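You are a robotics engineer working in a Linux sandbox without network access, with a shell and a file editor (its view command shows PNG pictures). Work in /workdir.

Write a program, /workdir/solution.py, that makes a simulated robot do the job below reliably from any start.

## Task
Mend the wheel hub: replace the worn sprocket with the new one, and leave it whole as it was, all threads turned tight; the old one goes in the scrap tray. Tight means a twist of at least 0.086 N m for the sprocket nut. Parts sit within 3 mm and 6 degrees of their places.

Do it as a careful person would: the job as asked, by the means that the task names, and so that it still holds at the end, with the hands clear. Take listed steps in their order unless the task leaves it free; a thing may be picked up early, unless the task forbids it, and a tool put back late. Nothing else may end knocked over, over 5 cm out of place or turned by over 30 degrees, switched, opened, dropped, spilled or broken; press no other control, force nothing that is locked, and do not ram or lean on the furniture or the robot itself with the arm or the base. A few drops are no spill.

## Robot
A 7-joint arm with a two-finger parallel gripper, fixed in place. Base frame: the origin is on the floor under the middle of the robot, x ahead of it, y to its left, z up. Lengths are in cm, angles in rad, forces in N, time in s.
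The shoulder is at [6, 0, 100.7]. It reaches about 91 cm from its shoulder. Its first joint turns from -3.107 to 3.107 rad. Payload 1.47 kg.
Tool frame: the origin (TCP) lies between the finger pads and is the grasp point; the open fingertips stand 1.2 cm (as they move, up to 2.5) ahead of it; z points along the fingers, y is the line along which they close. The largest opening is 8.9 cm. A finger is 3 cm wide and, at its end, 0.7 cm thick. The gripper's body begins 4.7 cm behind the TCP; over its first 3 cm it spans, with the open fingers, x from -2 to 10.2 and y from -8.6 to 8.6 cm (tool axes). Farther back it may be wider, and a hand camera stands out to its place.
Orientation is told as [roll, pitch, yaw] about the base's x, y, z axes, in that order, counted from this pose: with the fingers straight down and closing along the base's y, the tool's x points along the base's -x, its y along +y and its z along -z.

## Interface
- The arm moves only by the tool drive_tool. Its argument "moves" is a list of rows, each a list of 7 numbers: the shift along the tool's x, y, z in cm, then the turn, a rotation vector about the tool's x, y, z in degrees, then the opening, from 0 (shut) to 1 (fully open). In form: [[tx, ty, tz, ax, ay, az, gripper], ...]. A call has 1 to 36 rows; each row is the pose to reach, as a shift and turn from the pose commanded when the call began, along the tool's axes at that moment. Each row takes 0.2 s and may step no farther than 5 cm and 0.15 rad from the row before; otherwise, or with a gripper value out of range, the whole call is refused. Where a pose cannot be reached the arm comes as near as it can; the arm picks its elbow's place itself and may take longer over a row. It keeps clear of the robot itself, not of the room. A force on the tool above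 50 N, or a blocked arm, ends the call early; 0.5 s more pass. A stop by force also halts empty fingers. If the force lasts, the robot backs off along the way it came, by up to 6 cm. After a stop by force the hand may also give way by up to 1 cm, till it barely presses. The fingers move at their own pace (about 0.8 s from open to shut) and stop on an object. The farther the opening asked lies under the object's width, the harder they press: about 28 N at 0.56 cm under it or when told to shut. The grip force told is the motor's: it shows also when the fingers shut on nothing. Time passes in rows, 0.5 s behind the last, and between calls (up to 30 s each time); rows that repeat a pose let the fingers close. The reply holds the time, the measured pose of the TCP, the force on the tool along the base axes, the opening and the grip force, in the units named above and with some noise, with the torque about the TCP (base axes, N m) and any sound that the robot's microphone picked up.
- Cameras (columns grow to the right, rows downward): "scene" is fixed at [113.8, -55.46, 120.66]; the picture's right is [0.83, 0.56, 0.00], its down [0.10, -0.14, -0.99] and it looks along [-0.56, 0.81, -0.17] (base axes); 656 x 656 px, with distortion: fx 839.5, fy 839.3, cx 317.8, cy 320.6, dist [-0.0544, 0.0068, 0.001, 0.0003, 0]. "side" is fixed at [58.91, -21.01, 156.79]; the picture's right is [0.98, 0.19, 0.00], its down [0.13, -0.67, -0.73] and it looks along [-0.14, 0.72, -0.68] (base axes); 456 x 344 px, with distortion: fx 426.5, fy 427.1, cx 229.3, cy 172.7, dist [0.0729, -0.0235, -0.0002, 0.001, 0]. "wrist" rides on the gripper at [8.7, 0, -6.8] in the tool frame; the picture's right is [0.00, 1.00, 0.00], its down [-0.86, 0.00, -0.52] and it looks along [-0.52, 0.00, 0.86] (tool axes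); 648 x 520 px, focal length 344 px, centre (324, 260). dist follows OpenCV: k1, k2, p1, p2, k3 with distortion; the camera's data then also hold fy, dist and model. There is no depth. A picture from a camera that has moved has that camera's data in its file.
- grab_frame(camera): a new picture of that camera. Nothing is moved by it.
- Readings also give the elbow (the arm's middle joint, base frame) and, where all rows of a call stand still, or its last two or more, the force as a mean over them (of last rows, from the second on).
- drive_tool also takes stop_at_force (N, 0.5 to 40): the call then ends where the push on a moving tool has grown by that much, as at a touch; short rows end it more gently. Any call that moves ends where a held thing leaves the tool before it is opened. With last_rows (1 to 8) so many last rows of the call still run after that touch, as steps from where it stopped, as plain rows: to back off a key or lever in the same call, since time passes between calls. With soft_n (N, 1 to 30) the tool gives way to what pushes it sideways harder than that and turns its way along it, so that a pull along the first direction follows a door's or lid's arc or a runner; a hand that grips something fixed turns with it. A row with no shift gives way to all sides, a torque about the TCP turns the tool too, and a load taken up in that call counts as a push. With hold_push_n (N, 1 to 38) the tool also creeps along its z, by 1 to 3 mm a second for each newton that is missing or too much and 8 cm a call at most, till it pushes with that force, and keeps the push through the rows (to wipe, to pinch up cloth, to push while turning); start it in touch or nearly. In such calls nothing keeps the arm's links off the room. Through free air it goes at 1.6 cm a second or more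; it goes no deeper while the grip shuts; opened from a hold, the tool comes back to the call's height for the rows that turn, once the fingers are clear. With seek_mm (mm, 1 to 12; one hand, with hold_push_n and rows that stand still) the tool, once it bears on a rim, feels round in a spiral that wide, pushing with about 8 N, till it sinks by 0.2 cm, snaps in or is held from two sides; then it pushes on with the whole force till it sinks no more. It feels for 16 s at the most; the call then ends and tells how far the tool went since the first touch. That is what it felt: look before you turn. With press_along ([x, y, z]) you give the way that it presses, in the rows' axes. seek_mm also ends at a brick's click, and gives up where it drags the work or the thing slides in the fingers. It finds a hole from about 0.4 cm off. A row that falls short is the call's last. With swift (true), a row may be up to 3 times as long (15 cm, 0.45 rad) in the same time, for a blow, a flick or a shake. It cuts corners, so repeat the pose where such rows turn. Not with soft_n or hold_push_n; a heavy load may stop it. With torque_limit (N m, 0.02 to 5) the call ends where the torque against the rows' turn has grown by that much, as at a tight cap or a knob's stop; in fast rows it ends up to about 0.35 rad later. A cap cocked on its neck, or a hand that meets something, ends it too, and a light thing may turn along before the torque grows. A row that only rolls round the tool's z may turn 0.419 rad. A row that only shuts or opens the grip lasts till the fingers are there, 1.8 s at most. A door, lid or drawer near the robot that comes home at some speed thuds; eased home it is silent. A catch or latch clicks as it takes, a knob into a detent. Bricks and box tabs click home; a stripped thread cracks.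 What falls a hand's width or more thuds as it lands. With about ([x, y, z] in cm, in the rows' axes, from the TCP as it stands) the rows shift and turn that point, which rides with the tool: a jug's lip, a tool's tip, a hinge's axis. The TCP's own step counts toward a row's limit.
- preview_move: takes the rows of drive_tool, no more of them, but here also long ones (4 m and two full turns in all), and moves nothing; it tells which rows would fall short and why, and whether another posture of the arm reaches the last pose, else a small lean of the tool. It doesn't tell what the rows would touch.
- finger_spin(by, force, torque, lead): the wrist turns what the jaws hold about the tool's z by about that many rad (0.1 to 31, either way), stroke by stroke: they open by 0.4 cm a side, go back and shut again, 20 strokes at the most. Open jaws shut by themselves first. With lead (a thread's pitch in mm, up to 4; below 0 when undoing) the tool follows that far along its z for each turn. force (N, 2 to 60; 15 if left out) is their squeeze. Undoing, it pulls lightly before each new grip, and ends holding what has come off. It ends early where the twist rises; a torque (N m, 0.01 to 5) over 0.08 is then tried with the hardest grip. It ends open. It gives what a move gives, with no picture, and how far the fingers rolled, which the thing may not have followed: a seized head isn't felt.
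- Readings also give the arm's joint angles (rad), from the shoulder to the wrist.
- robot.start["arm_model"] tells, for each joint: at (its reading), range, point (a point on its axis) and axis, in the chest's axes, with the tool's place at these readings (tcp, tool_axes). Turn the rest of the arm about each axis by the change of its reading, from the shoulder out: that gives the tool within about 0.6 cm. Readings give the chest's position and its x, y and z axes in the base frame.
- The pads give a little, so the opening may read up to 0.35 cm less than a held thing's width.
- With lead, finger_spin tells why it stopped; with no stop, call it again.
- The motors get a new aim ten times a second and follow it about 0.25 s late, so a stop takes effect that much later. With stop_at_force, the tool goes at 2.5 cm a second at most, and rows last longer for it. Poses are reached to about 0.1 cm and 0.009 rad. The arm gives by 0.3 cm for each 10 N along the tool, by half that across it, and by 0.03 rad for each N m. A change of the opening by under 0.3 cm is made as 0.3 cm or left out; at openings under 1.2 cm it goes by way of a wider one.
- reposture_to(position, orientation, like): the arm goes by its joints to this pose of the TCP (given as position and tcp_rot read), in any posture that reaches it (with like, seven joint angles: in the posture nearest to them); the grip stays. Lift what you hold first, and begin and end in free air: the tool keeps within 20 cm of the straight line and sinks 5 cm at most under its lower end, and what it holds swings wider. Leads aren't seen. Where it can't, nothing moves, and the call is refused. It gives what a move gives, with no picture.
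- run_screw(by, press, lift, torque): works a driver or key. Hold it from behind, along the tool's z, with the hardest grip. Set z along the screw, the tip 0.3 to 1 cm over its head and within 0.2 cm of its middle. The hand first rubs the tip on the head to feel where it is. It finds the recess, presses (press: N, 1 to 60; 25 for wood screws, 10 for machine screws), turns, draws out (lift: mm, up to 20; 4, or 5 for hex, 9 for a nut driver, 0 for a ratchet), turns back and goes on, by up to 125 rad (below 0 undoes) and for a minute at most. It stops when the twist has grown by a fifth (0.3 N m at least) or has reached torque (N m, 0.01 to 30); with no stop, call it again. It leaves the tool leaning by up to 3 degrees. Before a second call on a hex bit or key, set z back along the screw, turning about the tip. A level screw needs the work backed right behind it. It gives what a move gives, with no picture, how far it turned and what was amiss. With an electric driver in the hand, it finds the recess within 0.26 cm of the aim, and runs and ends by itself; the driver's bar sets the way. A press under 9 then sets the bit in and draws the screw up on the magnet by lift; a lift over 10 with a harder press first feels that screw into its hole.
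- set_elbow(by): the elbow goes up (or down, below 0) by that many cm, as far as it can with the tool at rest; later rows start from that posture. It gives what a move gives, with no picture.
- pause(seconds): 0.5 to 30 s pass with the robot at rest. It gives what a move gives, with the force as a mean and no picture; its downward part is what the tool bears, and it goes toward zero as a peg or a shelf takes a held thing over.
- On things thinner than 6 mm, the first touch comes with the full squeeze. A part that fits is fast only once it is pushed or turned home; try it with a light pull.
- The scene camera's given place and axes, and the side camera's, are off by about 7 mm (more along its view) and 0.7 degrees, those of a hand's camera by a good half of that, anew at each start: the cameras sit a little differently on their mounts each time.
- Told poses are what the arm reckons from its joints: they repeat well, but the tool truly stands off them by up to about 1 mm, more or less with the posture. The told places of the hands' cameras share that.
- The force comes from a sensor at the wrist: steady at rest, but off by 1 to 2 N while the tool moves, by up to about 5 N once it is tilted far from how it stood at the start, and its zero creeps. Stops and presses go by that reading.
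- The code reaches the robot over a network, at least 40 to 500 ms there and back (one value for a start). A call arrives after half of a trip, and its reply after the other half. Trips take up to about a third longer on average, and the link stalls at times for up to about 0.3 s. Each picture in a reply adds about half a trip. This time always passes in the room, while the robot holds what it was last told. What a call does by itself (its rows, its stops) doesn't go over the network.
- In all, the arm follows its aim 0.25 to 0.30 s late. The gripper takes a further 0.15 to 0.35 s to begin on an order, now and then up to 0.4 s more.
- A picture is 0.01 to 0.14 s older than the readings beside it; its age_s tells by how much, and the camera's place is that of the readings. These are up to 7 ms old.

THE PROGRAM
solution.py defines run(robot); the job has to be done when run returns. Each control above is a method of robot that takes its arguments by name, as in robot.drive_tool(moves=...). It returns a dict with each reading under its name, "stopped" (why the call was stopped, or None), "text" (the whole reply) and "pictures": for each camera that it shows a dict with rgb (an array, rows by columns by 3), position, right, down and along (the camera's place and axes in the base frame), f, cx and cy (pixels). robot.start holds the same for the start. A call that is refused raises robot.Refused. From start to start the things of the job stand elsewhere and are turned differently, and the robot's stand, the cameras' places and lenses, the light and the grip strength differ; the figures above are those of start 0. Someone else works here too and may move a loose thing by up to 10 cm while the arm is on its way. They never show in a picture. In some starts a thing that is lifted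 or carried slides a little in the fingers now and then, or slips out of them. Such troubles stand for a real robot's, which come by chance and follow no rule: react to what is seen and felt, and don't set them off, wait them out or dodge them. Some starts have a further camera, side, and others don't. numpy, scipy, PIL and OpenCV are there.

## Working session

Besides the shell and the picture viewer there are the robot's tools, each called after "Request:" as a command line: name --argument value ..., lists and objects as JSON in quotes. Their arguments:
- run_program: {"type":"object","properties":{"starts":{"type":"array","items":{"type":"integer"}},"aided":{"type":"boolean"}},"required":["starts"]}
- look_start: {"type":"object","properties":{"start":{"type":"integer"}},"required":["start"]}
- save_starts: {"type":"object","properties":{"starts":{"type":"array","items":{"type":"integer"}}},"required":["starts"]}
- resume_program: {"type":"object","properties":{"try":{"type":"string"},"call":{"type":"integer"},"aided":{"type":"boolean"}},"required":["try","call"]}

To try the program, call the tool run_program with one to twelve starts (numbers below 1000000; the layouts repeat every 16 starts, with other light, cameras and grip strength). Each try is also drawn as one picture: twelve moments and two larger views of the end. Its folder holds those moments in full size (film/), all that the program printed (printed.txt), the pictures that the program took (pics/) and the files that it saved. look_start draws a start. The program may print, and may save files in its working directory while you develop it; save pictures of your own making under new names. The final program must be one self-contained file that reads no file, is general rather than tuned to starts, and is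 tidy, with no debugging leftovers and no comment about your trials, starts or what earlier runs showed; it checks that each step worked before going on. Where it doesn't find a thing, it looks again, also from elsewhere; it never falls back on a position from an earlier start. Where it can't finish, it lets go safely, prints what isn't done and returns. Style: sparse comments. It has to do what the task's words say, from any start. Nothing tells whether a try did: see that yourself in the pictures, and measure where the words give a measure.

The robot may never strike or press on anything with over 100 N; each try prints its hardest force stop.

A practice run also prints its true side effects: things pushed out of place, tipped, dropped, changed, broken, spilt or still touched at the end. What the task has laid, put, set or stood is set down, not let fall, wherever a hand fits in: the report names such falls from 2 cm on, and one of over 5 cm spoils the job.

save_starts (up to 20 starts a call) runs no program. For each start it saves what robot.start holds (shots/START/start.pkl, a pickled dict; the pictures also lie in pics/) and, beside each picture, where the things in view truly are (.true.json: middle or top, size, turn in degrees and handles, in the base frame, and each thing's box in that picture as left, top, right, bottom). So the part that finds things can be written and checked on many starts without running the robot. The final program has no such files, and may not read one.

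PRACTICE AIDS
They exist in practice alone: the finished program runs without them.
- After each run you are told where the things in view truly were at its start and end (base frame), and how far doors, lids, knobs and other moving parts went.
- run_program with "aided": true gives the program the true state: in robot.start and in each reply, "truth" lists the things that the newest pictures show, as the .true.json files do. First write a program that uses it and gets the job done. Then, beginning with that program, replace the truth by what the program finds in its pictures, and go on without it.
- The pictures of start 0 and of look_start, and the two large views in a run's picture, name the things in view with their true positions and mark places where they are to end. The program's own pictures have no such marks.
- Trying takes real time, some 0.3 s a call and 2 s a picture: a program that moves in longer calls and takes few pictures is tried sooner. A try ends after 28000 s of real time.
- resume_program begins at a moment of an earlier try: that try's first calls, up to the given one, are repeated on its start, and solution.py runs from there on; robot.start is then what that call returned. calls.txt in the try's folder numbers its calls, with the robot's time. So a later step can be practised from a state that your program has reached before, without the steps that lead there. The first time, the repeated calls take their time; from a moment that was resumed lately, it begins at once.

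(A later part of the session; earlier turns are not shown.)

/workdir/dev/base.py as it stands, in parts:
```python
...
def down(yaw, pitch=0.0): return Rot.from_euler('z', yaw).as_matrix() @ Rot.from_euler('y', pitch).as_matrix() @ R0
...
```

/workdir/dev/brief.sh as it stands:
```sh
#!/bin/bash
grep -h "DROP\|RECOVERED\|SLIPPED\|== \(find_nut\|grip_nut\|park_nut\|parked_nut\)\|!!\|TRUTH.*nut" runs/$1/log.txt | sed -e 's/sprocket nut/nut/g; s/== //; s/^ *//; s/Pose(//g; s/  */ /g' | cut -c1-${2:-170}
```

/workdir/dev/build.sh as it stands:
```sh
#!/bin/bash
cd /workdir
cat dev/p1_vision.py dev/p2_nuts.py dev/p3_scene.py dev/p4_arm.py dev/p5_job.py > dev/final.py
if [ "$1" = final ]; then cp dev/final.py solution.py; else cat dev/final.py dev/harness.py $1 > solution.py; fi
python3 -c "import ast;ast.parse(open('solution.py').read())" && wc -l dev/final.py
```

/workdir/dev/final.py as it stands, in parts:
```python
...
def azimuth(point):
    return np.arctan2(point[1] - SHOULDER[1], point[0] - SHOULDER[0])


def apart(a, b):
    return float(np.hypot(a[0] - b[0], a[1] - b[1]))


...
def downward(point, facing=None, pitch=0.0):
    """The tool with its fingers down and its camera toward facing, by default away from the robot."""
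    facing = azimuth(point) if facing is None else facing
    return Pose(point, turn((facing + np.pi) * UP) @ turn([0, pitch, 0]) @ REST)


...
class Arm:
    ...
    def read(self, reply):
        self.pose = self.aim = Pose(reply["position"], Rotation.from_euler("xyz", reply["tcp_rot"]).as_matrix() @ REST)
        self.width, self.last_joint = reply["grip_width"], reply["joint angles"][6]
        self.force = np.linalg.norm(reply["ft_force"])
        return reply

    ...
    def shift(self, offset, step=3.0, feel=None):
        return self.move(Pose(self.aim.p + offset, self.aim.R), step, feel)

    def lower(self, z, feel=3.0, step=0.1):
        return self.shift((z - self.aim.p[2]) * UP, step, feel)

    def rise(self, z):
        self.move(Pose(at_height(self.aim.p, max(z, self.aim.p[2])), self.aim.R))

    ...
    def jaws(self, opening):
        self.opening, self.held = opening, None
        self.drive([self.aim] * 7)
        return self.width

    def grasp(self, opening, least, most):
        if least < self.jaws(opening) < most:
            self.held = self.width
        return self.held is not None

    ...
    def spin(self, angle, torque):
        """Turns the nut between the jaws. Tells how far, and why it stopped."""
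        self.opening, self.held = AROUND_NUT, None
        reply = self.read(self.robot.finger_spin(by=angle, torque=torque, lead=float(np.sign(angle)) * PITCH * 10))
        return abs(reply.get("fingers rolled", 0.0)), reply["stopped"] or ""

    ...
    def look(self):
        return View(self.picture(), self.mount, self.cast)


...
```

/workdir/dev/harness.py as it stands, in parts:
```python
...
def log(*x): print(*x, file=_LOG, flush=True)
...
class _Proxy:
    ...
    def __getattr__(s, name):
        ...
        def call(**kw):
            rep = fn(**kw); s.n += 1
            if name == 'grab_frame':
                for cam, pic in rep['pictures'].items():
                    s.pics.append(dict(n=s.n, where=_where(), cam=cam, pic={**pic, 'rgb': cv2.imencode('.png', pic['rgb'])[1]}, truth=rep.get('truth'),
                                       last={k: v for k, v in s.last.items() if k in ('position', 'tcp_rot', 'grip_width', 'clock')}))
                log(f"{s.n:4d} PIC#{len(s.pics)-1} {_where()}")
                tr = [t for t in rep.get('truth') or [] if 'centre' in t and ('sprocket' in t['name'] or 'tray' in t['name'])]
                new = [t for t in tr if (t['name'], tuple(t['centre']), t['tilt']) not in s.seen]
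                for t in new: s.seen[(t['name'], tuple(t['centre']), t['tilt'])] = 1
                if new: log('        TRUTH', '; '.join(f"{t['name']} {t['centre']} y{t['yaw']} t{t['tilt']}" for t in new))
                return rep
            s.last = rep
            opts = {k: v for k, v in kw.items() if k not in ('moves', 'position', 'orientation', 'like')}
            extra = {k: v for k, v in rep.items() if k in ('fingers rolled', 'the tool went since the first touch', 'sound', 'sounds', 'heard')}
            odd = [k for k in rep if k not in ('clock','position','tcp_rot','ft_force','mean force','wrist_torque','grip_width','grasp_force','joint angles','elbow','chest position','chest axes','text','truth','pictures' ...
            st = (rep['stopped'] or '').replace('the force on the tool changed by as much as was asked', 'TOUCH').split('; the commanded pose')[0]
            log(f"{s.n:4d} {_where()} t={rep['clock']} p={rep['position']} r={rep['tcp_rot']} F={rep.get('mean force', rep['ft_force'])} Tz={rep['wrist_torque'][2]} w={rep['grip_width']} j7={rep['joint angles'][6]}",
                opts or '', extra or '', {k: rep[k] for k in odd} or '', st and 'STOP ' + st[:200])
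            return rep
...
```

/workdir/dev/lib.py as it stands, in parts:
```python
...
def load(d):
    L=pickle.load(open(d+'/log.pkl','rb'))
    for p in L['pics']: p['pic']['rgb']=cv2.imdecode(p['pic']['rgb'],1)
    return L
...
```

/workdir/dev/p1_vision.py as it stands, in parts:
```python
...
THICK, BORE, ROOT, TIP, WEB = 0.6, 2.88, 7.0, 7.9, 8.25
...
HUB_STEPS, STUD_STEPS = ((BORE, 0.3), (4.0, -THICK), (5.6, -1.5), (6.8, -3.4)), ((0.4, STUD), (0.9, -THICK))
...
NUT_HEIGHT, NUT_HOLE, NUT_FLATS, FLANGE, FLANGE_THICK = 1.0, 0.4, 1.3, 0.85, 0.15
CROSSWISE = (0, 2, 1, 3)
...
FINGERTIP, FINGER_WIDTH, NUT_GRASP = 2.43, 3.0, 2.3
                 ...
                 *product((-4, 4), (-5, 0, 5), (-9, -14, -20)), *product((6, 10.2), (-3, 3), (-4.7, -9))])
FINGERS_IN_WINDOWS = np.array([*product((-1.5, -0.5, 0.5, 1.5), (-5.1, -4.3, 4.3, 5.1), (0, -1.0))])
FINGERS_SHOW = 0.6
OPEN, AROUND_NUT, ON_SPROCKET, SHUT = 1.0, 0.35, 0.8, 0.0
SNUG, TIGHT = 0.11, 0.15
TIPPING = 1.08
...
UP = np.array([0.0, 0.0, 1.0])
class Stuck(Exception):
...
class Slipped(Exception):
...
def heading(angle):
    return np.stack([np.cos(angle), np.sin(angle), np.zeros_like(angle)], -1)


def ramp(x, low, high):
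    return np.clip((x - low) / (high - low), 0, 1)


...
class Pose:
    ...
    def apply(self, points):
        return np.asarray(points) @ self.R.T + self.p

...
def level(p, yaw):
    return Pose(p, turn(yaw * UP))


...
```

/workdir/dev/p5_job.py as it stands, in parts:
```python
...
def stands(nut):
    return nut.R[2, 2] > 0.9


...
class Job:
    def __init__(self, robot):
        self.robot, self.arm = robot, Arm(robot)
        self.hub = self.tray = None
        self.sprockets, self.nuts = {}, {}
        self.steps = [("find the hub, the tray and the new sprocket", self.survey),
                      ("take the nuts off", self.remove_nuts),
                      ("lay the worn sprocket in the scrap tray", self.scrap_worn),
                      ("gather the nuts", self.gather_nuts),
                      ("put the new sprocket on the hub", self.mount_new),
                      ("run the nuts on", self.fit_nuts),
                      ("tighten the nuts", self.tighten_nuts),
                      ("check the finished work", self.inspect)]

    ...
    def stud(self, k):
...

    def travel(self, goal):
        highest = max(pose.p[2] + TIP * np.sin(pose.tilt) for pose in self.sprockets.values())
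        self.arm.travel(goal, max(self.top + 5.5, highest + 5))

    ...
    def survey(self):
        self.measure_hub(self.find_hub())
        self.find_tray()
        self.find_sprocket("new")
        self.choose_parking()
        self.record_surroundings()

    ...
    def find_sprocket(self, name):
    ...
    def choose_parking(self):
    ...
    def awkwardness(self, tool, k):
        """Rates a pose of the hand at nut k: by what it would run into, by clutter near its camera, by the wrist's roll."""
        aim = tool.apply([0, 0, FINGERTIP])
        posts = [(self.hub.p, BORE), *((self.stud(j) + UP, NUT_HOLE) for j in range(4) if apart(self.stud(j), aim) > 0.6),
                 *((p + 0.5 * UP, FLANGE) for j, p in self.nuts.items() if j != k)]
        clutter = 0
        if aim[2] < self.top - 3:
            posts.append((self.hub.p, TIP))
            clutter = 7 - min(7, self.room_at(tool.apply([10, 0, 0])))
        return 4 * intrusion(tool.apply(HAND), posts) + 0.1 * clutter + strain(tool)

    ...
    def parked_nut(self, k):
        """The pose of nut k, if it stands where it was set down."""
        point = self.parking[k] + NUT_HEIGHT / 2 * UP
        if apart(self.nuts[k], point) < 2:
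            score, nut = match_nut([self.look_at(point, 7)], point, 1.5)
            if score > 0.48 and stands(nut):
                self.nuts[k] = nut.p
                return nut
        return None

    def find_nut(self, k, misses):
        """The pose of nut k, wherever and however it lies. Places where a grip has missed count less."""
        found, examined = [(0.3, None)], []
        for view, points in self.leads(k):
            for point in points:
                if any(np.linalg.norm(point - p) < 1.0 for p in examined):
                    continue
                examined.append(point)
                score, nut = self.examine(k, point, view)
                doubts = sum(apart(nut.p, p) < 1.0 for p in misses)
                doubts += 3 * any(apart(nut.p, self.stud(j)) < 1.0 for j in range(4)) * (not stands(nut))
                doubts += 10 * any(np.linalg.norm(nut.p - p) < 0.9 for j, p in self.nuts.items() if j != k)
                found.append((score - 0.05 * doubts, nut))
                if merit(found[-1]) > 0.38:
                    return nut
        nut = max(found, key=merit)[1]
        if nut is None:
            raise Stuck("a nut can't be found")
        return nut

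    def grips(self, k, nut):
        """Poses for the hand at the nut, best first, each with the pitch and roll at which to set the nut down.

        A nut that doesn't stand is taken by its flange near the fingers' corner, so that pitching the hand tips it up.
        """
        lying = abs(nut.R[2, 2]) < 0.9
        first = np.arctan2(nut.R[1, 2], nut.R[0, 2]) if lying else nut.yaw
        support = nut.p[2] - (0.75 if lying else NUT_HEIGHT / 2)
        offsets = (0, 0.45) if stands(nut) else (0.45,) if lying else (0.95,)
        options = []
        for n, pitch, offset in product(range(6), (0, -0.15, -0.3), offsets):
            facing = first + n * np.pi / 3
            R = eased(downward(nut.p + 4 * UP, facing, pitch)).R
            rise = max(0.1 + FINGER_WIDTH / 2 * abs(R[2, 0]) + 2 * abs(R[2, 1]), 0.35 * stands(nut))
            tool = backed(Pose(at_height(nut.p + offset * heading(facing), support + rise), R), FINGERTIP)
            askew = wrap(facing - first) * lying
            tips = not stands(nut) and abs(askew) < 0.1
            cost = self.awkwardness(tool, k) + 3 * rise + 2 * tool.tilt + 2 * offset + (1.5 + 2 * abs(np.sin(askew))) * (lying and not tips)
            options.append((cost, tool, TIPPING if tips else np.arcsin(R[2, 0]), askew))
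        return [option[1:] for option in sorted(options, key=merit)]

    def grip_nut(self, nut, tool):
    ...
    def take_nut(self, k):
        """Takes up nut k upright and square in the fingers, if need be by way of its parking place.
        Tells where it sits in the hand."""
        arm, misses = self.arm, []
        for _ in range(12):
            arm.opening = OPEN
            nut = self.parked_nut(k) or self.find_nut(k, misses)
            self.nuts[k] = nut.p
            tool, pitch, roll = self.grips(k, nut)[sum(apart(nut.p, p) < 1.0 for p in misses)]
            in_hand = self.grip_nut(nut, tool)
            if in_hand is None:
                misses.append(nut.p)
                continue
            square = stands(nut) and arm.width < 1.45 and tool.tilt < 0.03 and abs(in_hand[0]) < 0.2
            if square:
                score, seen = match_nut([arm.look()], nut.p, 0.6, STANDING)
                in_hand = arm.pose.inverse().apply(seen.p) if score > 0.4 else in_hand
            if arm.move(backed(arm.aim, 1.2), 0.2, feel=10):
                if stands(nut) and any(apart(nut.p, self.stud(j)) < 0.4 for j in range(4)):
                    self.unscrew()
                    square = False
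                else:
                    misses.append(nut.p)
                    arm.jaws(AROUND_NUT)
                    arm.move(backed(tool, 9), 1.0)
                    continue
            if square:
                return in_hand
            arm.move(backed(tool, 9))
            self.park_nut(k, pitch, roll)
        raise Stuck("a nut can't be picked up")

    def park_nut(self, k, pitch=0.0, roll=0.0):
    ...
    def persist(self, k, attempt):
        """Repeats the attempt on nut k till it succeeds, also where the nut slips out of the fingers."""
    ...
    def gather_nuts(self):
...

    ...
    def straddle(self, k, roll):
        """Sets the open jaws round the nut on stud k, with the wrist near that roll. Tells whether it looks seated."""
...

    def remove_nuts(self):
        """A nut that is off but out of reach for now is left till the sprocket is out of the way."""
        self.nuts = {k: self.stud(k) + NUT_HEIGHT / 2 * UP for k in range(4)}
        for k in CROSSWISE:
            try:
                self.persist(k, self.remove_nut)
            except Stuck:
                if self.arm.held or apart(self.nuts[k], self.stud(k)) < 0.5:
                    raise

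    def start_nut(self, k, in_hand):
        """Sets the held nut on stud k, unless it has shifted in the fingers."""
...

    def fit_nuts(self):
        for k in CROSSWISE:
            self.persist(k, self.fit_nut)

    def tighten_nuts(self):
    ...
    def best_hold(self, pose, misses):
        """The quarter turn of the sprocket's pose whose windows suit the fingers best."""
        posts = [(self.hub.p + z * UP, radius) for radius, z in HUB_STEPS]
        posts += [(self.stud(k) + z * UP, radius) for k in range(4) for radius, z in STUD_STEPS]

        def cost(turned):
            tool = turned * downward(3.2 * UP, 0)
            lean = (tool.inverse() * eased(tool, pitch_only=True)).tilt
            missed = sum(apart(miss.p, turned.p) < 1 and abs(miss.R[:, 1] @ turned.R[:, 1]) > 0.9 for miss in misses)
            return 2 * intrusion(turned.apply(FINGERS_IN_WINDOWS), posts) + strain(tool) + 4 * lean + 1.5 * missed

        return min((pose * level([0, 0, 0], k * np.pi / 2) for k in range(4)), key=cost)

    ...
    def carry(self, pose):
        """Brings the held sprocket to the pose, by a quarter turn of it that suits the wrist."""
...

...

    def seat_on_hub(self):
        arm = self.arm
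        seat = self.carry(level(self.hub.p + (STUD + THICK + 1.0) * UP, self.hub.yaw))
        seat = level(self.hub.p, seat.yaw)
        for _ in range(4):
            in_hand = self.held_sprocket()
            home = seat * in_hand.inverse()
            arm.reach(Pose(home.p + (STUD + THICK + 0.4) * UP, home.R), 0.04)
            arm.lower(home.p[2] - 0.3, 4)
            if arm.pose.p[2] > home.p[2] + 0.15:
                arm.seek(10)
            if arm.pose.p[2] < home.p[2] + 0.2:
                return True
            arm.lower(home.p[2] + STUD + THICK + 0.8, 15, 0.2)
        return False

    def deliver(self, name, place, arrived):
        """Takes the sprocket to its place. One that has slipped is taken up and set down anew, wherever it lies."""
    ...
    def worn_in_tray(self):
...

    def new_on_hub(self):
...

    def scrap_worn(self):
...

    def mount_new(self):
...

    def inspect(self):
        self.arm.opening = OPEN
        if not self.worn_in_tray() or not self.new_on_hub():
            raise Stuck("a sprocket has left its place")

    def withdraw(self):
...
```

View /workdir/runs/016_start222/film.png

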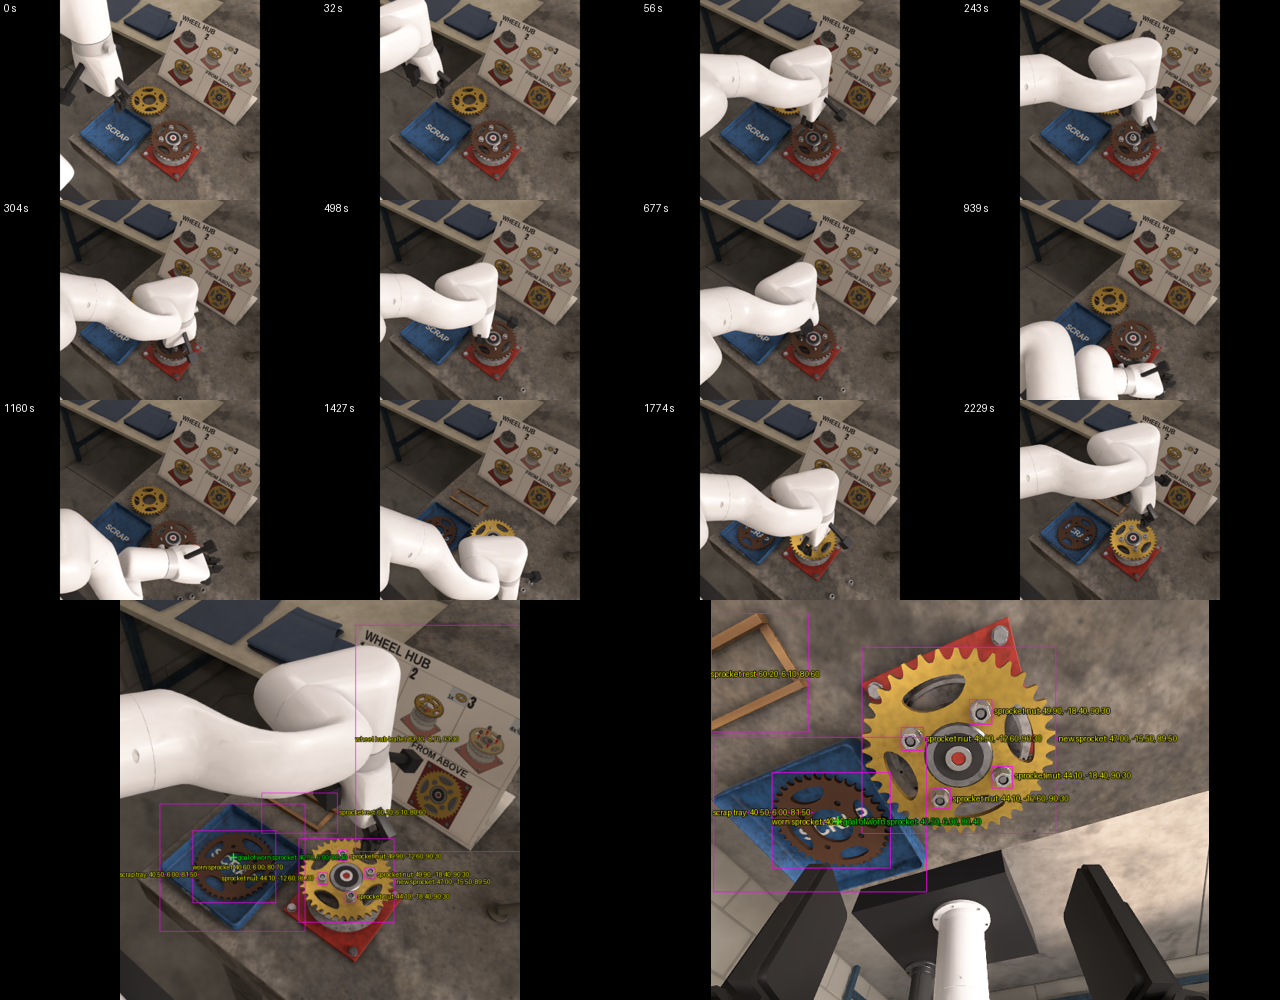

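```bash
cd /workdir; python3 - <<'EOF'
p='dev/p5_job.py'; s=open(p).read()
def rep(a,b):
    global s
    assert s.count(a)==1,(a,s.count(a)); s=s.replace(a,b)
rep('''        self.hub = self.tray = None
''','''        self.hub = self.tray = self.rest = None
''')
rep('''        self.find_sprocket("new")
        self.choose_parking()''','''        self.rest = self.find_sprocket("new")
        self.choose_parking()''')
rep('''    def travel(self, goal):
        highest''','''    def hub_posts(self, studs):
        return ([(self.hub.p + z * UP, radius) for radius, z in HUB_STEPS]
                + [(self.stud(k) + z * UP, radius) for k in studs for radius, z in STUD_STEPS])

    def travel(self, goal):
        highest''')
rep('''        posts = [(self.hub.p, BORE), *((self.stud(j) + UP, NUT_HOLE) for j in range(4) if apart(self.stud(j), aim) > 0.6),
                 *((p + 0.5 * UP, FLANGE) for j, p in self.nuts.items() if j != k)]
''','''        posts = self.hub_posts(j for j in range(4) if apart(self.stud(j), aim) > 0.6)
        posts += [(p + NUT_HEIGHT / 2 * UP, FLANGE) for j, p in self.nuts.items() if j != k]
''')
rep('''        posts = [(self.hub.p + z * UP, radius) for radius, z in HUB_STEPS]
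        posts += [(self.stud(k) + z * UP, radius) for k in range(4) for radius, z in STUD_STEPS]

        def cost''','''        posts = self.hub_posts(range(4))

        def cost''')
rep("offsets = (0, 0.45) if stands(nut)","offsets = (0, 0.45, 0.95) if stands(nut)")
rep('''            self.nuts[k] = nut.p
            tool, pitch, roll''','''            self.nuts[k] = nut.p
            if self.under_sprocket(nut.p):
                raise Stuck("a nut lies under the sprocket")
            tool, pitch, roll''')
rep('''    def grips(self, k, nut):''','''    def under_sprocket(self, point):
        covered = any(np.linalg.norm(pose.p - self.hub.p) < 0.5 for pose in self.sprockets.values())
        return covered and apart(point, self.hub.p) < ROOT and point[2] < self.top - 0.5

    def grips(self, k, nut):''')
rep('''    def remove_nuts(self):
        """A nut that is off but out of reach for now is left till the sprocket is out of the way."""
        self.nuts = {k: self.stud(k) + NUT_HEIGHT / 2 * UP for k in range(4)}
        for k in CROSSWISE:
''','''    def remove_nuts(self, studs=CROSSWISE):
        """A nut that is off but out of reach for now is left till the sprocket is out of the way."""
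        self.nuts.update({k: self.stud(k) + NUT_HEIGHT / 2 * UP for k in studs})
        for k in studs:
''')
rep('''    def fit_nuts(self):
        for k in CROSSWISE:
            self.persist(k, self.fit_nut)
''','''    def fit_nuts(self, tries=3):
        """Where a nut is out of reach, the sprocket comes off again to free it."""
        for done, k in enumerate(CROSSWISE):
            try:
                self.persist(k, self.fit_nut)
            except Stuck:
                if tries == 1 or self.arm.held or apart(self.nuts[k], self.stud(k)) < 0.5:
                    raise
                self.remove_nuts(CROSSWISE[:done])
                self.deliver("new", self.lay_on_rest, lambda: not self.new_on_hub())
                self.gather_nuts()
                self.mount_new()
                return self.fit_nuts(tries - 1)
''')
rep('''        for k in CROSSWISE:
            seated = self.straddle(k, 1.0)
            tight = any("torque" in self.arm.spin(4, TIGHT)[1] for _ in range(3))
            self.arm.jaws(AROUND_NUT)
            self.arm.shift(2.5 * UP, 0.5)
            if not (seated and tight):
                raise Stuck("a nut isn't tight on its seat")
''','''        good = []
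        for k in CROSSWISE:
            good.append(self.straddle(k, 1.0))
            good.append(any("torque" in self.arm.spin(4, TIGHT)[1] for _ in range(3)))
            self.arm.jaws(AROUND_NUT)
            self.arm.shift(2.5 * UP, 0.5)
        if not all(good):
            raise Stuck("a nut isn't tight on its seat")
''')
rep('''    def seat_on_hub(self):''','''    def lay_on_rest(self):
        self.carry(level(self.rest.p + 3 * UP, self.rest.yaw + np.pi / 4))
        return self.arm.lower(self.bench, 4)

    def seat_on_hub(self):''')
rep('''        if not self.worn_in_tray() or not self.new_on_hub():
            raise Stuck("a sprocket has left its place")
''','''        if not self.worn_in_tray():
            self.scrap_worn()
        if not self.new_on_hub():
            raise Stuck("the new sprocket has left its place")
''')
open(p,'w').write(s)
EOF
cat > dev/x_window.py <<'EOF'

def _drop_in_window(job, rng):
    arm = job.arm
    spot = job.hub.apply(5.15 * heading(np.array(rng.integers(4) * np.pi / 2 + rng.uniform(-0.08, 0.08))))
    job.travel(downward(spot + rng.uniform(3.0, 4.2) * UP, azimuth(spot) + rng.uniform(-1, 1)))
    log('DROP', spot); arm.jaws(AROUND_NUT)
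    raise Slipped('test')
def _exp(robot):
    job = Job(robot); arm = job.arm
    job.survey()
    rng = np.random.default_rng(int(abs(job.hub.p[0] * 1e5)))
    park, start, todo = job.park_nut, job.start_nut, {'park', 'start'}
    def park_nut(k, *a):
        if 'park' in todo and k == 2: todo.remove('park'); _drop_in_window(job, rng)
        return park(k, *a)
    def start_nut(k, *a):
        if 'start' in todo and k == 2: todo.remove('start'); _drop_in_window(job, rng)
        return start(k, *a)
    job.park_nut, job.start_nut = park_nut, start_nut
    for name, step in job.steps[1:]:
        step(); log('STEP DONE', name)
    for k in range(2):
        job.straddle(k, 0.0); arm.grasp(SHUT, 1, 2); arm.held = None
        base = robot.pause(seconds=1)['wrist_torque'][2]
        for sign in ((1,) if k else (-1,)):
            readings = []
            for i in range(10):
                r = arm.read(robot.drive_tool(moves=[[0, 0, 0, 0, 0, sign * 0.7, 0]] * 3))
                readings.append(round(r['wrist_torque'][2] - base, 3))
            log('TWIST', k, 'tighten' if sign > 0 else 'undo', readings)
        arm.jaws(AROUND_NUT); arm.shift(2.5 * UP, 0.5)
    arm.rise(job.top + 12)
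_run = _exp
EOF
dev/build.sh dev/x_window.py
```

```text
1229 dev/final.py
```

Request:
run_program --starts '[232,233,234,235]' --aided true

```text
start 232: the program ran to its end; ended at 2805 s after 659 calls; force stops 0; side effects: none; picture: runs/019_start232/film.png
truly, at the start (base frame, cm): new sprocket middle [56.2, 50.6, 81.5], turned 0.0 degrees; sprocket nut middle [66.0, 25.8, 90.3], turned -45.0 degrees; sprocket nut middle [61.9, 29.9, 90.3], turned -45.0 degrees; sprocket nut middle [57.8, 25.8, 90.3], turned -45.0 degrees; sprocket nut middle [61.9, 21.7, 90.3], turned -45.0 degrees; worn sprocket middle [61.9, 25.8, 89.5], turned -45.0 degrees; scrap tray top [42.1, 36.4, 80.4], turned -45.0 degrees; scrap tray middle [42.1, 36.4, 81.5], turned -45.0 degrees
truly, at the end (base frame, cm): new sprocket middle [61.9, 25.9, 89.5], turned -45.0 degrees; sprocket nut middle [66.0, 25.8, 90.3], turned -136.0 degrees; sprocket nut middle [61.9, 29.9, 90.3], turned 176.0 degrees; sprocket nut middle [57.8, 25.8, 90.3], turned -135.0 degrees; sprocket nut middle [61.9, 21.7, 90.3], turned -17.0 degrees; worn sprocket middle [42.2, 36.1, 80.7], turned -44.0 degrees; scrap tray top [42.1, 36.4, 80.4], turned -45.0 degrees; scrap tray middle [42.1, 36.4, 81.5], turned -45.0 degrees; sprocket rest middle [56.1, 50.5, 80.6], turned -45.0 degrees; wheel hub leaflet middle [83.2, 57.4, 93.3], turned -44.0 degrees

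start 233: the program ran to its end; ended at 2947 s after 799 calls; force stops 0; side effects: none; picture: runs/019_start233/film.png
truly, at the start (base frame, cm): new sprocket middle [60.5, 11.0, 81.5], turned -45.0 degrees; sprocket nut middle [49.9, -13.4, 90.3], turned -90.0 degrees; sprocket nut middle [49.9, -7.6, 90.3], turned -90.0 degrees; sprocket nut middle [44.1, -7.6, 90.3], turned -90.0 degrees; sprocket nut middle [44.1, -13.4, 90.3], turned -90.0 degrees; worn sprocket middle [47.0, -10.5, 89.5], turned -90.0 degrees; scrap tray top [40.5, 11.0, 80.4], turned -90.0 degrees; scrap tray middle [40.5, 11.0, 81.5], turned -90.0 degrees; sprocket rest middle [60.5, 11.0, 80.6], turned -90.0 degrees
truly, at the end (base frame, cm): new sprocket middle [47.0, -10.5, 89.5], turned -90.0 degrees; sprocket nut middle [49.9, -13.4, 90.3], turned -174.0 degrees; sprocket nut middle [49.9, -7.6, 90.3], turned 139.0 degrees; sprocket nut middle [44.1, -7.6, 90.3], turned -171.0 degrees; sprocket nut middle [44.1, -13.4, 90.3], turned -115.0 degrees; worn sprocket middle [40.6, 11.0, 80.7], turned -87.0 degrees; scrap tray top [40.5, 11.0, 80.4], turned -90.0 degrees; scrap tray middle [40.5, 11.0, 81.5], turned -90.0 degrees; sprocket rest middle [60.5, 11.0, 80.6], turned -90.0 degrees; wheel hub leaflet middle [84.8, -9.0, 93.3], turned -80.0 degrees

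start 234: the program ran to its end; ended at 3836 s after 1153 calls; force stops 0; side effects: none; picture: runs/019_start234/film.png
truly, at the start (base frame, cm): new sprocket middle [45.6, 54.1, 81.5], turned 0.0 degrees; sprocket nut middle [55.4, 29.4, 90.3], turned -45.0 degrees; sprocket nut middle [51.3, 33.5, 90.3], turned -45.0 degrees; sprocket nut middle [47.2, 29.4, 90.3], turned -45.0 degrees; sprocket nut middle [51.3, 25.3, 90.3], turned -45.0 degrees; worn sprocket middle [51.3, 29.4, 89.5], turned -45.0 degrees; scrap tray top [31.5, 40.0, 80.4], turned -45.0 degrees; scrap tray middle [31.5, 40.0, 81.5], turned -45.0 degrees; sprocket rest middle [45.6, 54.1, 80.6], turned -45.0 degrees
truly, at the end (base frame, cm): new sprocket middle [51.2, 29.3, 89.5], turned -45.0 degrees; sprocket nut middle [55.4, 29.4, 90.3], turned -128.0 degrees; sprocket nut middle [51.3, 33.5, 90.3], turned -55.0 degrees; sprocket nut middle [47.2, 29.4, 90.3], turned -126.0 degrees; sprocket nut middle [51.3, 25.3, 90.3], turned 52.0 degrees; worn sprocket middle [31.6, 40.0, 80.7], turned -45.0 degrees; scrap tray top [31.4, 40.0, 80.4], turned -45.0 degrees; scrap tray middle [31.4, 40.0, 81.5], turned -45.0 degrees; sprocket rest middle [45.6, 54.1, 80.6], turned -44.0 degrees; wheel hub leaflet middle [69.8, 64.7, 93.3], turned -51.0 degrees

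start 235: the program ran to its end; ended at 2610 s after 616 calls; force stops 0; side effects: none; picture: runs/019_start235/film.png
truly, at the start (base frame, cm): new sprocket middle [42.1, 50.6, 81.5], turned 0.0 degrees; sprocket nut middle [51.8, 25.8, 90.3], turned -45.0 degrees; sprocket nut middle [47.7, 29.9, 90.3], turned -45.0 degrees; sprocket nut middle [43.6, 25.8, 90.3], turned -45.0 degrees; sprocket nut middle [47.7, 21.7, 90.3], turned -45.0 degrees; worn sprocket middle [47.7, 25.8, 89.5], turned -45.0 degrees; scrap tray top [27.9, 36.4, 80.4], turned -45.0 degrees; scrap tray middle [27.9, 36.4, 81.5], turned -45.0 degrees; sprocket rest middle [42.1, 50.6, 80.6], turned -45.0 degrees
truly, at the end (base frame, cm): new sprocket middle [47.8, 25.8, 89.5], turned -45.0 degrees; sprocket nut middle [51.8, 25.8, 90.3], turned -129.0 degrees; sprocket nut middle [47.7, 29.9, 90.3], turned -178.0 degrees; sprocket nut middle [43.6, 25.8, 90.3], turned -126.0 degrees; sprocket nut middle [47.7, 21.7, 90.3], turned -12.0 degrees; worn sprocket middle [28.1, 36.6, 80.7], turned -45.0 degrees; scrap tray top [27.9, 36.4, 80.4], turned -45.0 degrees; scrap tray middle [27.9, 36.4, 81.5], turned -45.0 degrees; sprocket rest middle [41.8, 50.5, 80.6], turned -45.0 degrees; wheel hub leaflet middle [71.5, 54.8, 93.3], turned -42.0 degrees
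```

```bash
cd /workdir; grep -h TWIST runs/019_start23*/log.txt; for s in 232 233 234 235; do echo "== $s"; grep -h "DROP\|STEP DONE \(take\|gath\|run\)\|!!\|== \(find_nut\|grip_nut.*None\|start_nut.*False\|run_down.*False\|straddle.*False\)" runs/019_start$s/log.txt | sed -e 's/== //; s/^ *//; s/Pose(//g; s/  */ /g; s/\(\.[0-9]\)[0-9]*/\1/g' | cut -c1-110 | head -34; done
```

```text
TWIST 0 undo [-0.06, -0.03, -0.08, -0.07, -0.06, -0.06, -0.06, -0.04, -0.05, -0.02]
TWIST 1 tighten [0.13, 0.11, 0.12, 0.14, 0.18, 0.12, 0.18, 0.16, 0.19, 0.18]
TWIST 0 undo [-0.08, -0.17, -0.09, -0.05, -0.1, -0.11, -0.06, -0.08, -0.07, -0.05]
TWIST 1 tighten [0.03, 0.06, 0.14, 0.18, 0.17, 0.17, 0.18, 0.19, 0.18, 0.22]
TWIST 0 undo [-0.07, -0.1, -0.08, -0.06, -0.06, -0.07, -0.08, -0.08, -0.1, -0.06]
TWIST 1 tighten [0.06, 0.12, 0.15, 0.23, 0.13, 0.2, 0.22, 0.13, 0.21, 0.22]
TWIST 0 undo [-0.01, -0.06, -0.09, -0.15, -0.18, -0.12, -0.16, -0.13, -0.13, -0.08]
TWIST 1 tighten [0.12, 0.1, 0.11, 0.08, 0.12, 0.1, 0.1, 0.13, 0.14, 0.13]
== 232
DROP [58.0 22.3 89.8]
find_nut (2, ()) -> [58.0 22.3 88.9], yaw 48.1, tilt 0.0)
!! take_nut (2,) Stuck('a nut lies under the sprocket')
STEP DONE take the nuts off
find_nut (0, ()) -> [68.3 3.7 80.5], yaw 7.6, tilt 0.0)
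find_nut (2, ()) -> [58.0 22.3 88.8], yaw 47.4, tilt 0.0)
STEP DONE gather the nuts
DROP [58.2 29.5 89.8]
find_nut (2, ()) -> [58.2 29.6 88.9], yaw -5.5, tilt 0.0)
!! take_nut (2,) Stuck('a nut lies under the sprocket')
find_nut (2, ()) -> [58.2 29.5 88.8], yaw 56.0, tilt 0.0)
STEP DONE run the nuts on
== 233
DROP [ 41.7 -10.3 89.7]
find_nut (2, ()) -> [ 41.7 -10.5 88.8], yaw 1.0, tilt 0.0)
!! take_nut (2,) Stuck('a nut lies under the sprocket')
STEP DONE take the nuts off
find_nut (2, ()) -> [ 41.7 -10.5 88.7], yaw 1.0, tilt 0.0)
STEP DONE gather the nuts
DROP [ 52.0 -10.6 89.7]
find_nut (2, ()) -> [ 52.1 -11.2 88.8], yaw -162.9, tilt 180.0)
!! take_nut (2,) Stuck('a nut lies under the sprocket')
find_nut (2, ()) -> [ 52.1 -11.0 88.7], yaw 23.5, tilt 0.0)
STEP DONE run the nuts on
== 234
DROP [47.7 33.1 89.6]
find_nut (2, ()) -> [47.6 33.1 88.7], yaw 25.5, tilt 0.0)
!! take_nut (2,) Stuck('a nut lies under the sprocket')
STEP DONE take the nuts off
find_nut (2, ()) -> [47.7 33.0 88.6], yaw 26.6, tilt 0.0)
STEP DONE gather the nuts
grip_nut ([52.9 11.9 80.3], yaw 14.0, tilt 0.0), [52.9 11.9 82.6], yaw 14.0, tilt 180.0)) -> None
find_nut (0, ([52.9 11.9 80.3])) -> [47.9 18.0 80.3], yaw 29.0, tilt 0.0)
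grip_nut ([47.9 18.0 80.3], yaw 29.0, tilt 0.0), [47.9 18.0 82.6], yaw -91.0, tilt 180.0)) -> None
find_nut (0, ([52.9 11.9 80.3], [47.9 18.0 80.3])) -> [47.9 18.1 80.3], yaw 31.0, tilt 0.0)
grip_nut ([47.9 18.1 80.3], yaw 31.0, tilt 0.0), [47.9 17.7 82.6 ], yaw -89.0, tilt 171.4)) -> None
find_nut (0, ([52.9 11.9 80.3], [47.9 18.0 80.3], [47.9 18.1 80.3])) -> [47.9 18.1 80.3], yaw 31.0, tilt 0.0)
grip_nut ([47.9 18.1 80.3], yaw 31.0, tilt 0.0), [47.9 17.6 82.6], yaw -89.0, tilt 180.0)) -> None
find_nut (0, ([52.9 11.9 80.3], [47.9 18.0 80.3], [47.9 18.1 80.3], [47.9 18.1 80.3])) -> [47.9 18.0 80.3], ya
!! take_nut (0,) Stuck("a nut can't be picked up")
DROP [47.3 25.9 89.6]
find_nut (2, ()) -> [46.7 26.1 88.8], yaw -159.5, tilt 180.0)
!! take_nut (2,) Stuck('a nut lies under the sprocket')
find_nut (2, ()) -> [39.0 28.9 80.5], yaw -139.5, tilt 180.0)
find_nut (2, ()) -> [59.9 14.2 80.6], yaw -162.0, tilt 103.1)
!! park_nut (2,) Slipped('a part has slipped out of the fingers')
STEP DONE run the nuts on
== 235
DROP [43.7 22.5 89.8]
find_nut (2, ()) -> [43.8 22.5 88.8], yaw 11.0, tilt 0.0)
!! take_nut (2,) Stuck('a nut lies under the sprocket')
STEP DONE take the nuts off
find_nut (2, ()) -> [43.8 22.5 88.8], yaw 11.6, tilt 0.0)
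STEP DONE gather the nuts
DROP [43.9 22.3 89.8]
find_nut (2, ()) -> [43.9 22.3 88.8], yaw 21.5, tilt 0.0)
!! take_nut (2,) Stuck('a nut lies under the sprocket')
find_nut (2, ()) -> [43.9 22.3 88.8], yaw 19.0, tilt 0.0)
STEP DONE run the nuts on
```

```bash
cd /workdir; awk '/find_nut \(0, \(\[52.9/{f=1} f' runs/019_start234/log.txt | awk '/take_nut \(0/{exit} 1' | grep "grip_nut\|TRUTH\|match_nut\|examine" | sed -e "s/{'stop_at_force': \([0-9.]*\)}/feel\1/; s/stopped in //; s/  */ /g; s/Pose//g" | cut -c1-175 | head -30; grep -n "PIC" runs/019_start234/log.txt | grep grip_nut | sed -n 1,12p
```

```text
 295 take_nut/f/grip_nut/move t=1250.0 p=[47.96, 18.12, 84.63] r=[0.001, 0.002, 1.553] F=[0.4, 0.1, 0.2] Tz=-0.01 w=3.17 j7=2.014 feel4 
 296 PIC#68 take_nut/f/grip_nut/look
 match_nut (0.72, ([47.89 18.114 80.358], yaw 30.3, tilt 0.0))
 297 f/grip_nut/reach/move t=1252.0 p=[47.81, 18.17, 84.48] r=[0.0, 0.002, 1.553] F=[0.5, 0.0, 0.4] Tz=-0.01 w=3.17 j7=2.016 
 298 f/grip_nut/reach/move t=1253.3 p=[47.96, 18.1, 84.47] r=[0.0, 0.002, 1.553] F=[0.4, -0.1, 0.3] Tz=-0.01 w=3.17 j7=2.014 
 299 take_nut/f/grip_nut/move t=1256.0 p=[47.9, 18.12, 83.21] r=[0.004, -0.007, 1.553] F=[0.0, -0.4, 0.9] Tz=0.0 w=3.17 j7=2.005 feel3 STOP row 9: TOUCH
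 300 take_nut/f/grip_nut/jaws t=1258.3 p=[47.92, 18.13, 83.21] r=[0.004, -0.007, 1.553] F=[0.2, -0.44, 0.51] Tz=0.0 w=3.17 j7=2.005 
 301 take_nut/f/grip_nut/move t=1261.2 p=[47.83, 18.16, 91.68] r=[-0.002, 0.002, 1.553] F=[0.2, 0.1, 0.2] Tz=-0.01 w=3.17 j7=2.0 
 == grip_nut (([47.925 18.094 80.358], yaw 29.0, tilt 0.0), ([47.925 18.094 82.638], yaw -91.0, tilt 180.0)) -> None
 match_nut (0.70, ([47.91 18.094 80.358], yaw 30.0, tilt 0.0))
 309 PIC#70 f/examine/look_at/look
 313 PIC#71 f/examine/look_at/look
 318 PIC#72 f/examine/look_at/look
 match_nut (0.72, ([47.91 18.109 80.358], yaw 31.0, tilt 0.0))
 == examine (0, [47.91 18.094 80.358], view) -> (0.72, ([47.91 18.109 80.358], yaw 31.0, tilt 0.0))
 323 take_nut/f/grip_nut/move t=1308.8 p=[47.91, 17.41, 84.6] r=[-0.001, -0.153, 1.592] F=[0.0, -0.2, 0.5] Tz=-0.01 w=3.07 j7=1.738 feel4 
 324 PIC#73 take_nut/f/grip_nut/look
 match_nut (0.71, ([47.89 18.154 80.358], yaw 27.9, tilt 0.0))
 325 f/grip_nut/reach/move t=1310.6 p=[47.93, 17.52, 84.4] r=[0.002, -0.141, 1.59] F=[0.2, -0.3, 0.4] Tz=-0.01 w=3.07 j7=1.759 
 326 take_nut/f/grip_nut/move t=1313.5 p=[47.97, 17.74, 83.02] r=[0.0, -0.148, 1.585] F=[0.2, -0.4, 0.7] Tz=0.0 w=3.07 j7=1.754 feel3 STOP row 11: TOUCH
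 327 take_nut/f/grip_nut/jaws t=1315.8 p=[47.98, 17.74, 83.02] r=[0.0, -0.148, 1.585] F=[0.04, -0.41, 0.66] Tz=0.0 w=3.05 j7=1.754 
 328 take_nut/f/grip_nut/move t=1318.7 p=[47.92, 16.46, 91.5] r=[0.0, -0.148, 1.585] F=[0.4, 0.0, 0.1] Tz=-0.01 w=3.07 j7=1.756 
 == grip_nut (([47.91 18.109 80.358], yaw 31.0, tilt 0.0), ([47.917 17.746 82.61 ], yaw -89.0, tilt 171.4)) -> None
 match_nut (0.70, ([47.91 18.074 80.358], yaw 30.0, tilt 0.0))
 336 PIC#75 f/examine/look_at/look
 340 PIC#76 f/examine/look_at/look
 345 PIC#77 f/examine/look_at/look
 match_nut (0.72, ([47.91 18.109 80.388], yaw 31.0, tilt 0.0))
 == examine (0, [47.91 18.074 80.358], view) -> (0.72, ([47.91 18.109 80.388], yaw 31.0, tilt 0.0))
 350 take_nut/f/grip_nut/move t=1364.5 p=[47.97, 17.63, 84.72] r=[-0.002, -0.004, 1.592] F=[0.0, -0.3, 0.6] Tz=-0.01 w=3.12 j7=1.972 feel4 
277: 186 PIC#44 take_nut/f/grip_nut/look
299: 202 PIC#46 take_nut/f/grip_nut/look
413: 269 PIC#61 take_nut/f/grip_nut/look
450: 296 PIC#68 take_nut/f/grip_nut/look
485: 324 PIC#73 take_nut/f/grip_nut/look
519: 351 PIC#78 take_nut/f/grip_nut/look
553: 378 PIC#83 take_nut/f/grip_nut/look
578: 397 PIC#85 take_nut/f/grip_nut/look
603: 416 PIC#87 take_nut/f/grip_nut/look
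628: 435 PIC#89 take_nut/f/grip_nut/look
652: 454 PIC#91 take_nut/f/grip_nut/look
676: 473 PIC#93 take_nut/f/grip_nut/look
```

```bash
cd /workdir; cat > dev/pics.py <<'EOF'
import pickle, cv2, numpy as np, sys
d=pickle.load(open(f'runs/{sys.argv[1]}/log.pkl','rb'))
ims=[cv2.imdecode(d['pics'][int(i)]['pic']['rgb'],1)[:400,60:590,::-1] for i in sys.argv[2:]]
cv2.imwrite('/tmp/m.png',np.hstack(ims))
EOF
python3 dev/pics.py 019_start234 68 70; awk '/find_nut \(0, \(\[52.9/{f=1} f' runs/019_start234/log.txt | grep "== grip_nut\|!!\|== park_nut\|== take_nut" | sed -e "s/  */ /g; s/Pose//g; s/\(\.[0-9]\)[0-9]*/\1/g" | cut -c1-150 | head -24
```

```text
 == grip_nut (([47.9 18.0 80.3], yaw 29.0, tilt 0.0), ([47.9 18.0 82.6], yaw -91.0, tilt 180.0)) -> None
 == grip_nut (([47.9 18.1 80.3], yaw 31.0, tilt 0.0), ([47.9 17.7 82.6 ], yaw -89.0, tilt 171.4)) -> None
 == grip_nut (([47.9 18.1 80.3], yaw 31.0, tilt 0.0), ([47.9 17.6 82.6], yaw -89.0, tilt 180.0)) -> None
 == grip_nut (([47.9 18.0 80.3], yaw 32.1, tilt 0.0), ([47.9 17.3 82.7], yaw -87.9, tilt 162.8)) -> [0.0 0.0 2.5]
 == park_nut (0, -0.3, -0.0) -> None
 == grip_nut (([53.1 11.9 80.3], yaw 12.0, tilt 0.0), ([53.4 12.0 82.6 ], yaw 12.0, tilt 171.4)) -> [-0.0 0.0 2.3]
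 == park_nut (0, -0.1, 0.0) -> None
 == grip_nut (([53.0 11.9 80.3], yaw 16.0, tilt 0.0), ([53.4 12.0 82.6 ], yaw 16.0, tilt 171.4)) -> [-0.0 -0.0 2.3]
 == park_nut (0, -0.1, 0.0) -> None
 == grip_nut (([53.0 12.0 80.3], yaw 12.0, tilt 0.0), ([53.3 12.0 82.6 ], yaw 12.0, tilt 171.4)) -> [-0.0 0.0 2.3]
 == park_nut (0, -0.1, 0.0) -> None
 == grip_nut (([52.9 11.9 80.3], yaw 14.0, tilt 0.0), ([53.3 12.0 82.6 ], yaw 14.0, tilt 171.4)) -> [ 0.0 -0.0 2.2]
 == park_nut (0, -0.1, 0.0) -> None
 == grip_nut (([53.0 11.9 80.3], yaw 15.0, tilt 0.0), ([53.4 12.0 82.6 ], yaw 15.0, tilt 171.4)) -> [-0.0 0.0 2.3]
 == park_nut (0, -0.1, 0.0) -> None
 == grip_nut (([53.0 11.9 80.3], yaw 12.9, tilt 0.0), ([53.4 12.0 82.6 ], yaw 12.9, tilt 171.4)) -> [-0.0 -0.0 2.3]
 == park_nut (0, -0.1, 0.0) -> None
 == grip_nut (([53.0 12.0 80.3], yaw 16.0, tilt 0.0), ([53.3 12.1 82.6 ], yaw 16.0, tilt 171.4)) -> [-0.0 -0.0 2.3]
 == park_nut (0, -0.1, 0.0) -> None
 !! take_nut (0,) Stuck("a nut can't be picked up")
 == grip_nut (([52.9 12.0 80.3], yaw 16.0, tilt 0.0), ([52.9 12.0 82.6], yaw 16.0, tilt 180.0)) -> [-0.0 -0.0 2.2]
 == take_nut (0) -> [-0.0 0.0 2.2]
 == grip_nut (([60.8 14.7 80.3], yaw 14.0, tilt 0.0), ([60.8 14.7 82.6], yaw 14.0, tilt 180.0)) -> [-0.0 0.0 2.3]
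 == take_nut (2) -> [-0.0 0.0 2.3]
```

View /tmp/m.png

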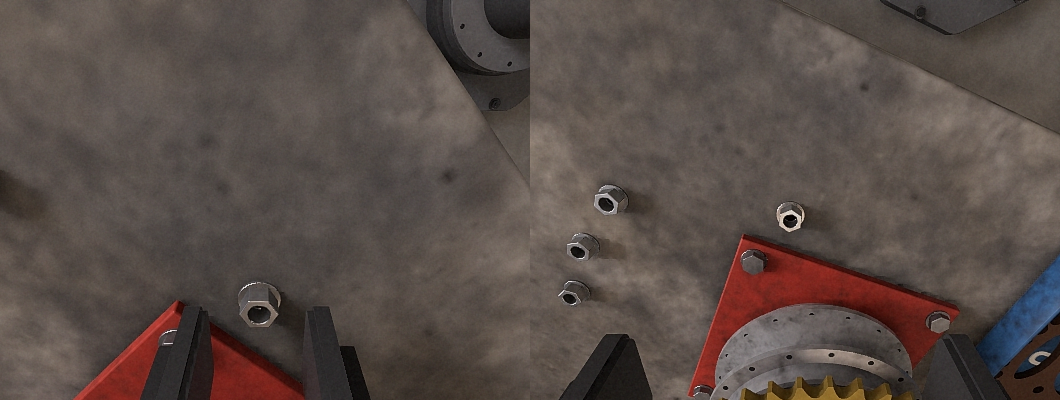

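```bash
cd /workdir; python3 - <<'EOF'
p='dev/p5_job.py'; s=open(p).read()
def rep(a,b):
    global s
    assert s.count(a)==1,(a,s.count(a)); s=s.replace(a,b)
rep('''    def grips(self, k, nut):
        """Poses for the hand at the nut, best first, each with the pitch and roll at which to set the nut down.
''','''    def best_grip(self, k, nut, misses):
        """A pose for the hand at the nut, unlike those that have missed, with the pitch and roll at which to set the nut down.
''')
rep('''            options.append((cost, tool, TIPPING if tips else np.arcsin(R[2, 0]), askew))
        return [option[1:] for option in sorted(options, key=merit)]
''','''            cost += sum(ramp(np.linalg.norm(tool.apply(TIPS) - miss.apply(TIPS), axis=1).mean(), 1.2, 0) * 2 for miss in misses)
            options.append((cost, tool, TIPPING if tips else np.arcsin(R[2, 0]), askew))
        return min(options, key=merit)[1:]
''')
rep("doubts = sum(apart(nut.p, p) < 1.0 for p in misses)","doubts = sum(apart(nut.p, miss.apply(TIPS).mean(0)) < 1.2 for miss in misses)")
rep("tool, pitch, roll = self.grips(k, nut)[sum(apart(nut.p, p) < 1.0 for p in misses)]\n","tool, pitch, roll = self.best_grip(k, nut, misses)\n            misses.append(tool)\n")
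rep('''            if in_hand is None:
                misses.append(nut.p)
                continue
''','''            if in_hand is None:
                continue
''')
rep('''                else:
                    misses.append(nut.p)
                    arm.jaws''','''                else:
                    arm.jaws''')
rep('''            self.park_nut(k, pitch, roll)
''','''            self.park_nut(k, pitch, roll)
            misses = []
''')
rep('''        arm, misses = self.arm, []
        for _ in range(12):''','''        arm, misses = self.arm, []
        for _ in range(16):''')
open(p,'w').write(s)
p='dev/p1_vision.py'; s=open(p).read()
rep("FINGERS_IN_WINDOWS =","TIPS = np.array([[0, -1.8, FINGERTIP], [0, 1.8, FINGERTIP]])\nFINGERS_IN_WINDOWS =")
open(p,'w').write(s)
EOF
cat > dev/x_twist.py <<'EOF'

def _profile(job, k, sign, label, n=12, step=0.35):
    robot, arm = job.robot, job.arm
    job.straddle(k, 0.0); arm.grasp(SHUT, 1, 2); arm.held = None
    mean = lambda: np.mean([robot.pause(seconds=0.5)['wrist_torque'][2] for _ in range(4)])
    base = mean(); readings = []
    for i in range(n):
        r = arm.read(robot.drive_tool(moves=[[0, 0, 0, 0, 0, sign * step * (1 if i < 8 else 3), 0]] * 2))
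        readings.append(float(round(mean() - base, 3)))
    log('TWIST', k, label, 'base %.3f' % base, readings)
    arm.jaws(AROUND_NUT); arm.shift(2.5 * UP, 0.5)
def _exp(robot):
    job = Job(robot); arm = job.arm
    job.survey()
    _profile(job, 0, 1, 'as found, tighten')
    _profile(job, 2, -1, 'as found, undo')
    for k, sign in ((2, 1), (3, -1)):
        job.straddle(k, 0.0); arm.spin(-2.0, 0.3); log('SPIN', arm.spin(31, SNUG)); arm.jaws(AROUND_NUT); arm.shift(2.5 * UP, 0.5)
        job.straddle(k, 1.0); log('SPIN', arm.spin(4, TIGHT)); arm.jaws(AROUND_NUT); arm.shift(2.5 * UP, 0.5)
        _profile(job, k, sign, 'mine, ' + ('tighten' if sign > 0 else 'undo'))
    job.straddle(1, 1.0)
    for t in (0.11, 0.15, 0.2, 0.25, 0.3, 0.4, 0.6, 1.0):
        r = arm.read(robot.finger_spin(by=2.0, torque=t, lead=1.25)); log('ESCALATE', t, r.get('fingers rolled'), r['stopped'], r.get('heard'))
    arm.jaws(AROUND_NUT); arm.rise(job.top + 12); arm.look()
_run = _exp
EOF
dev/build.sh dev/x_twist.py
```

```text
1231 dev/final.py
```

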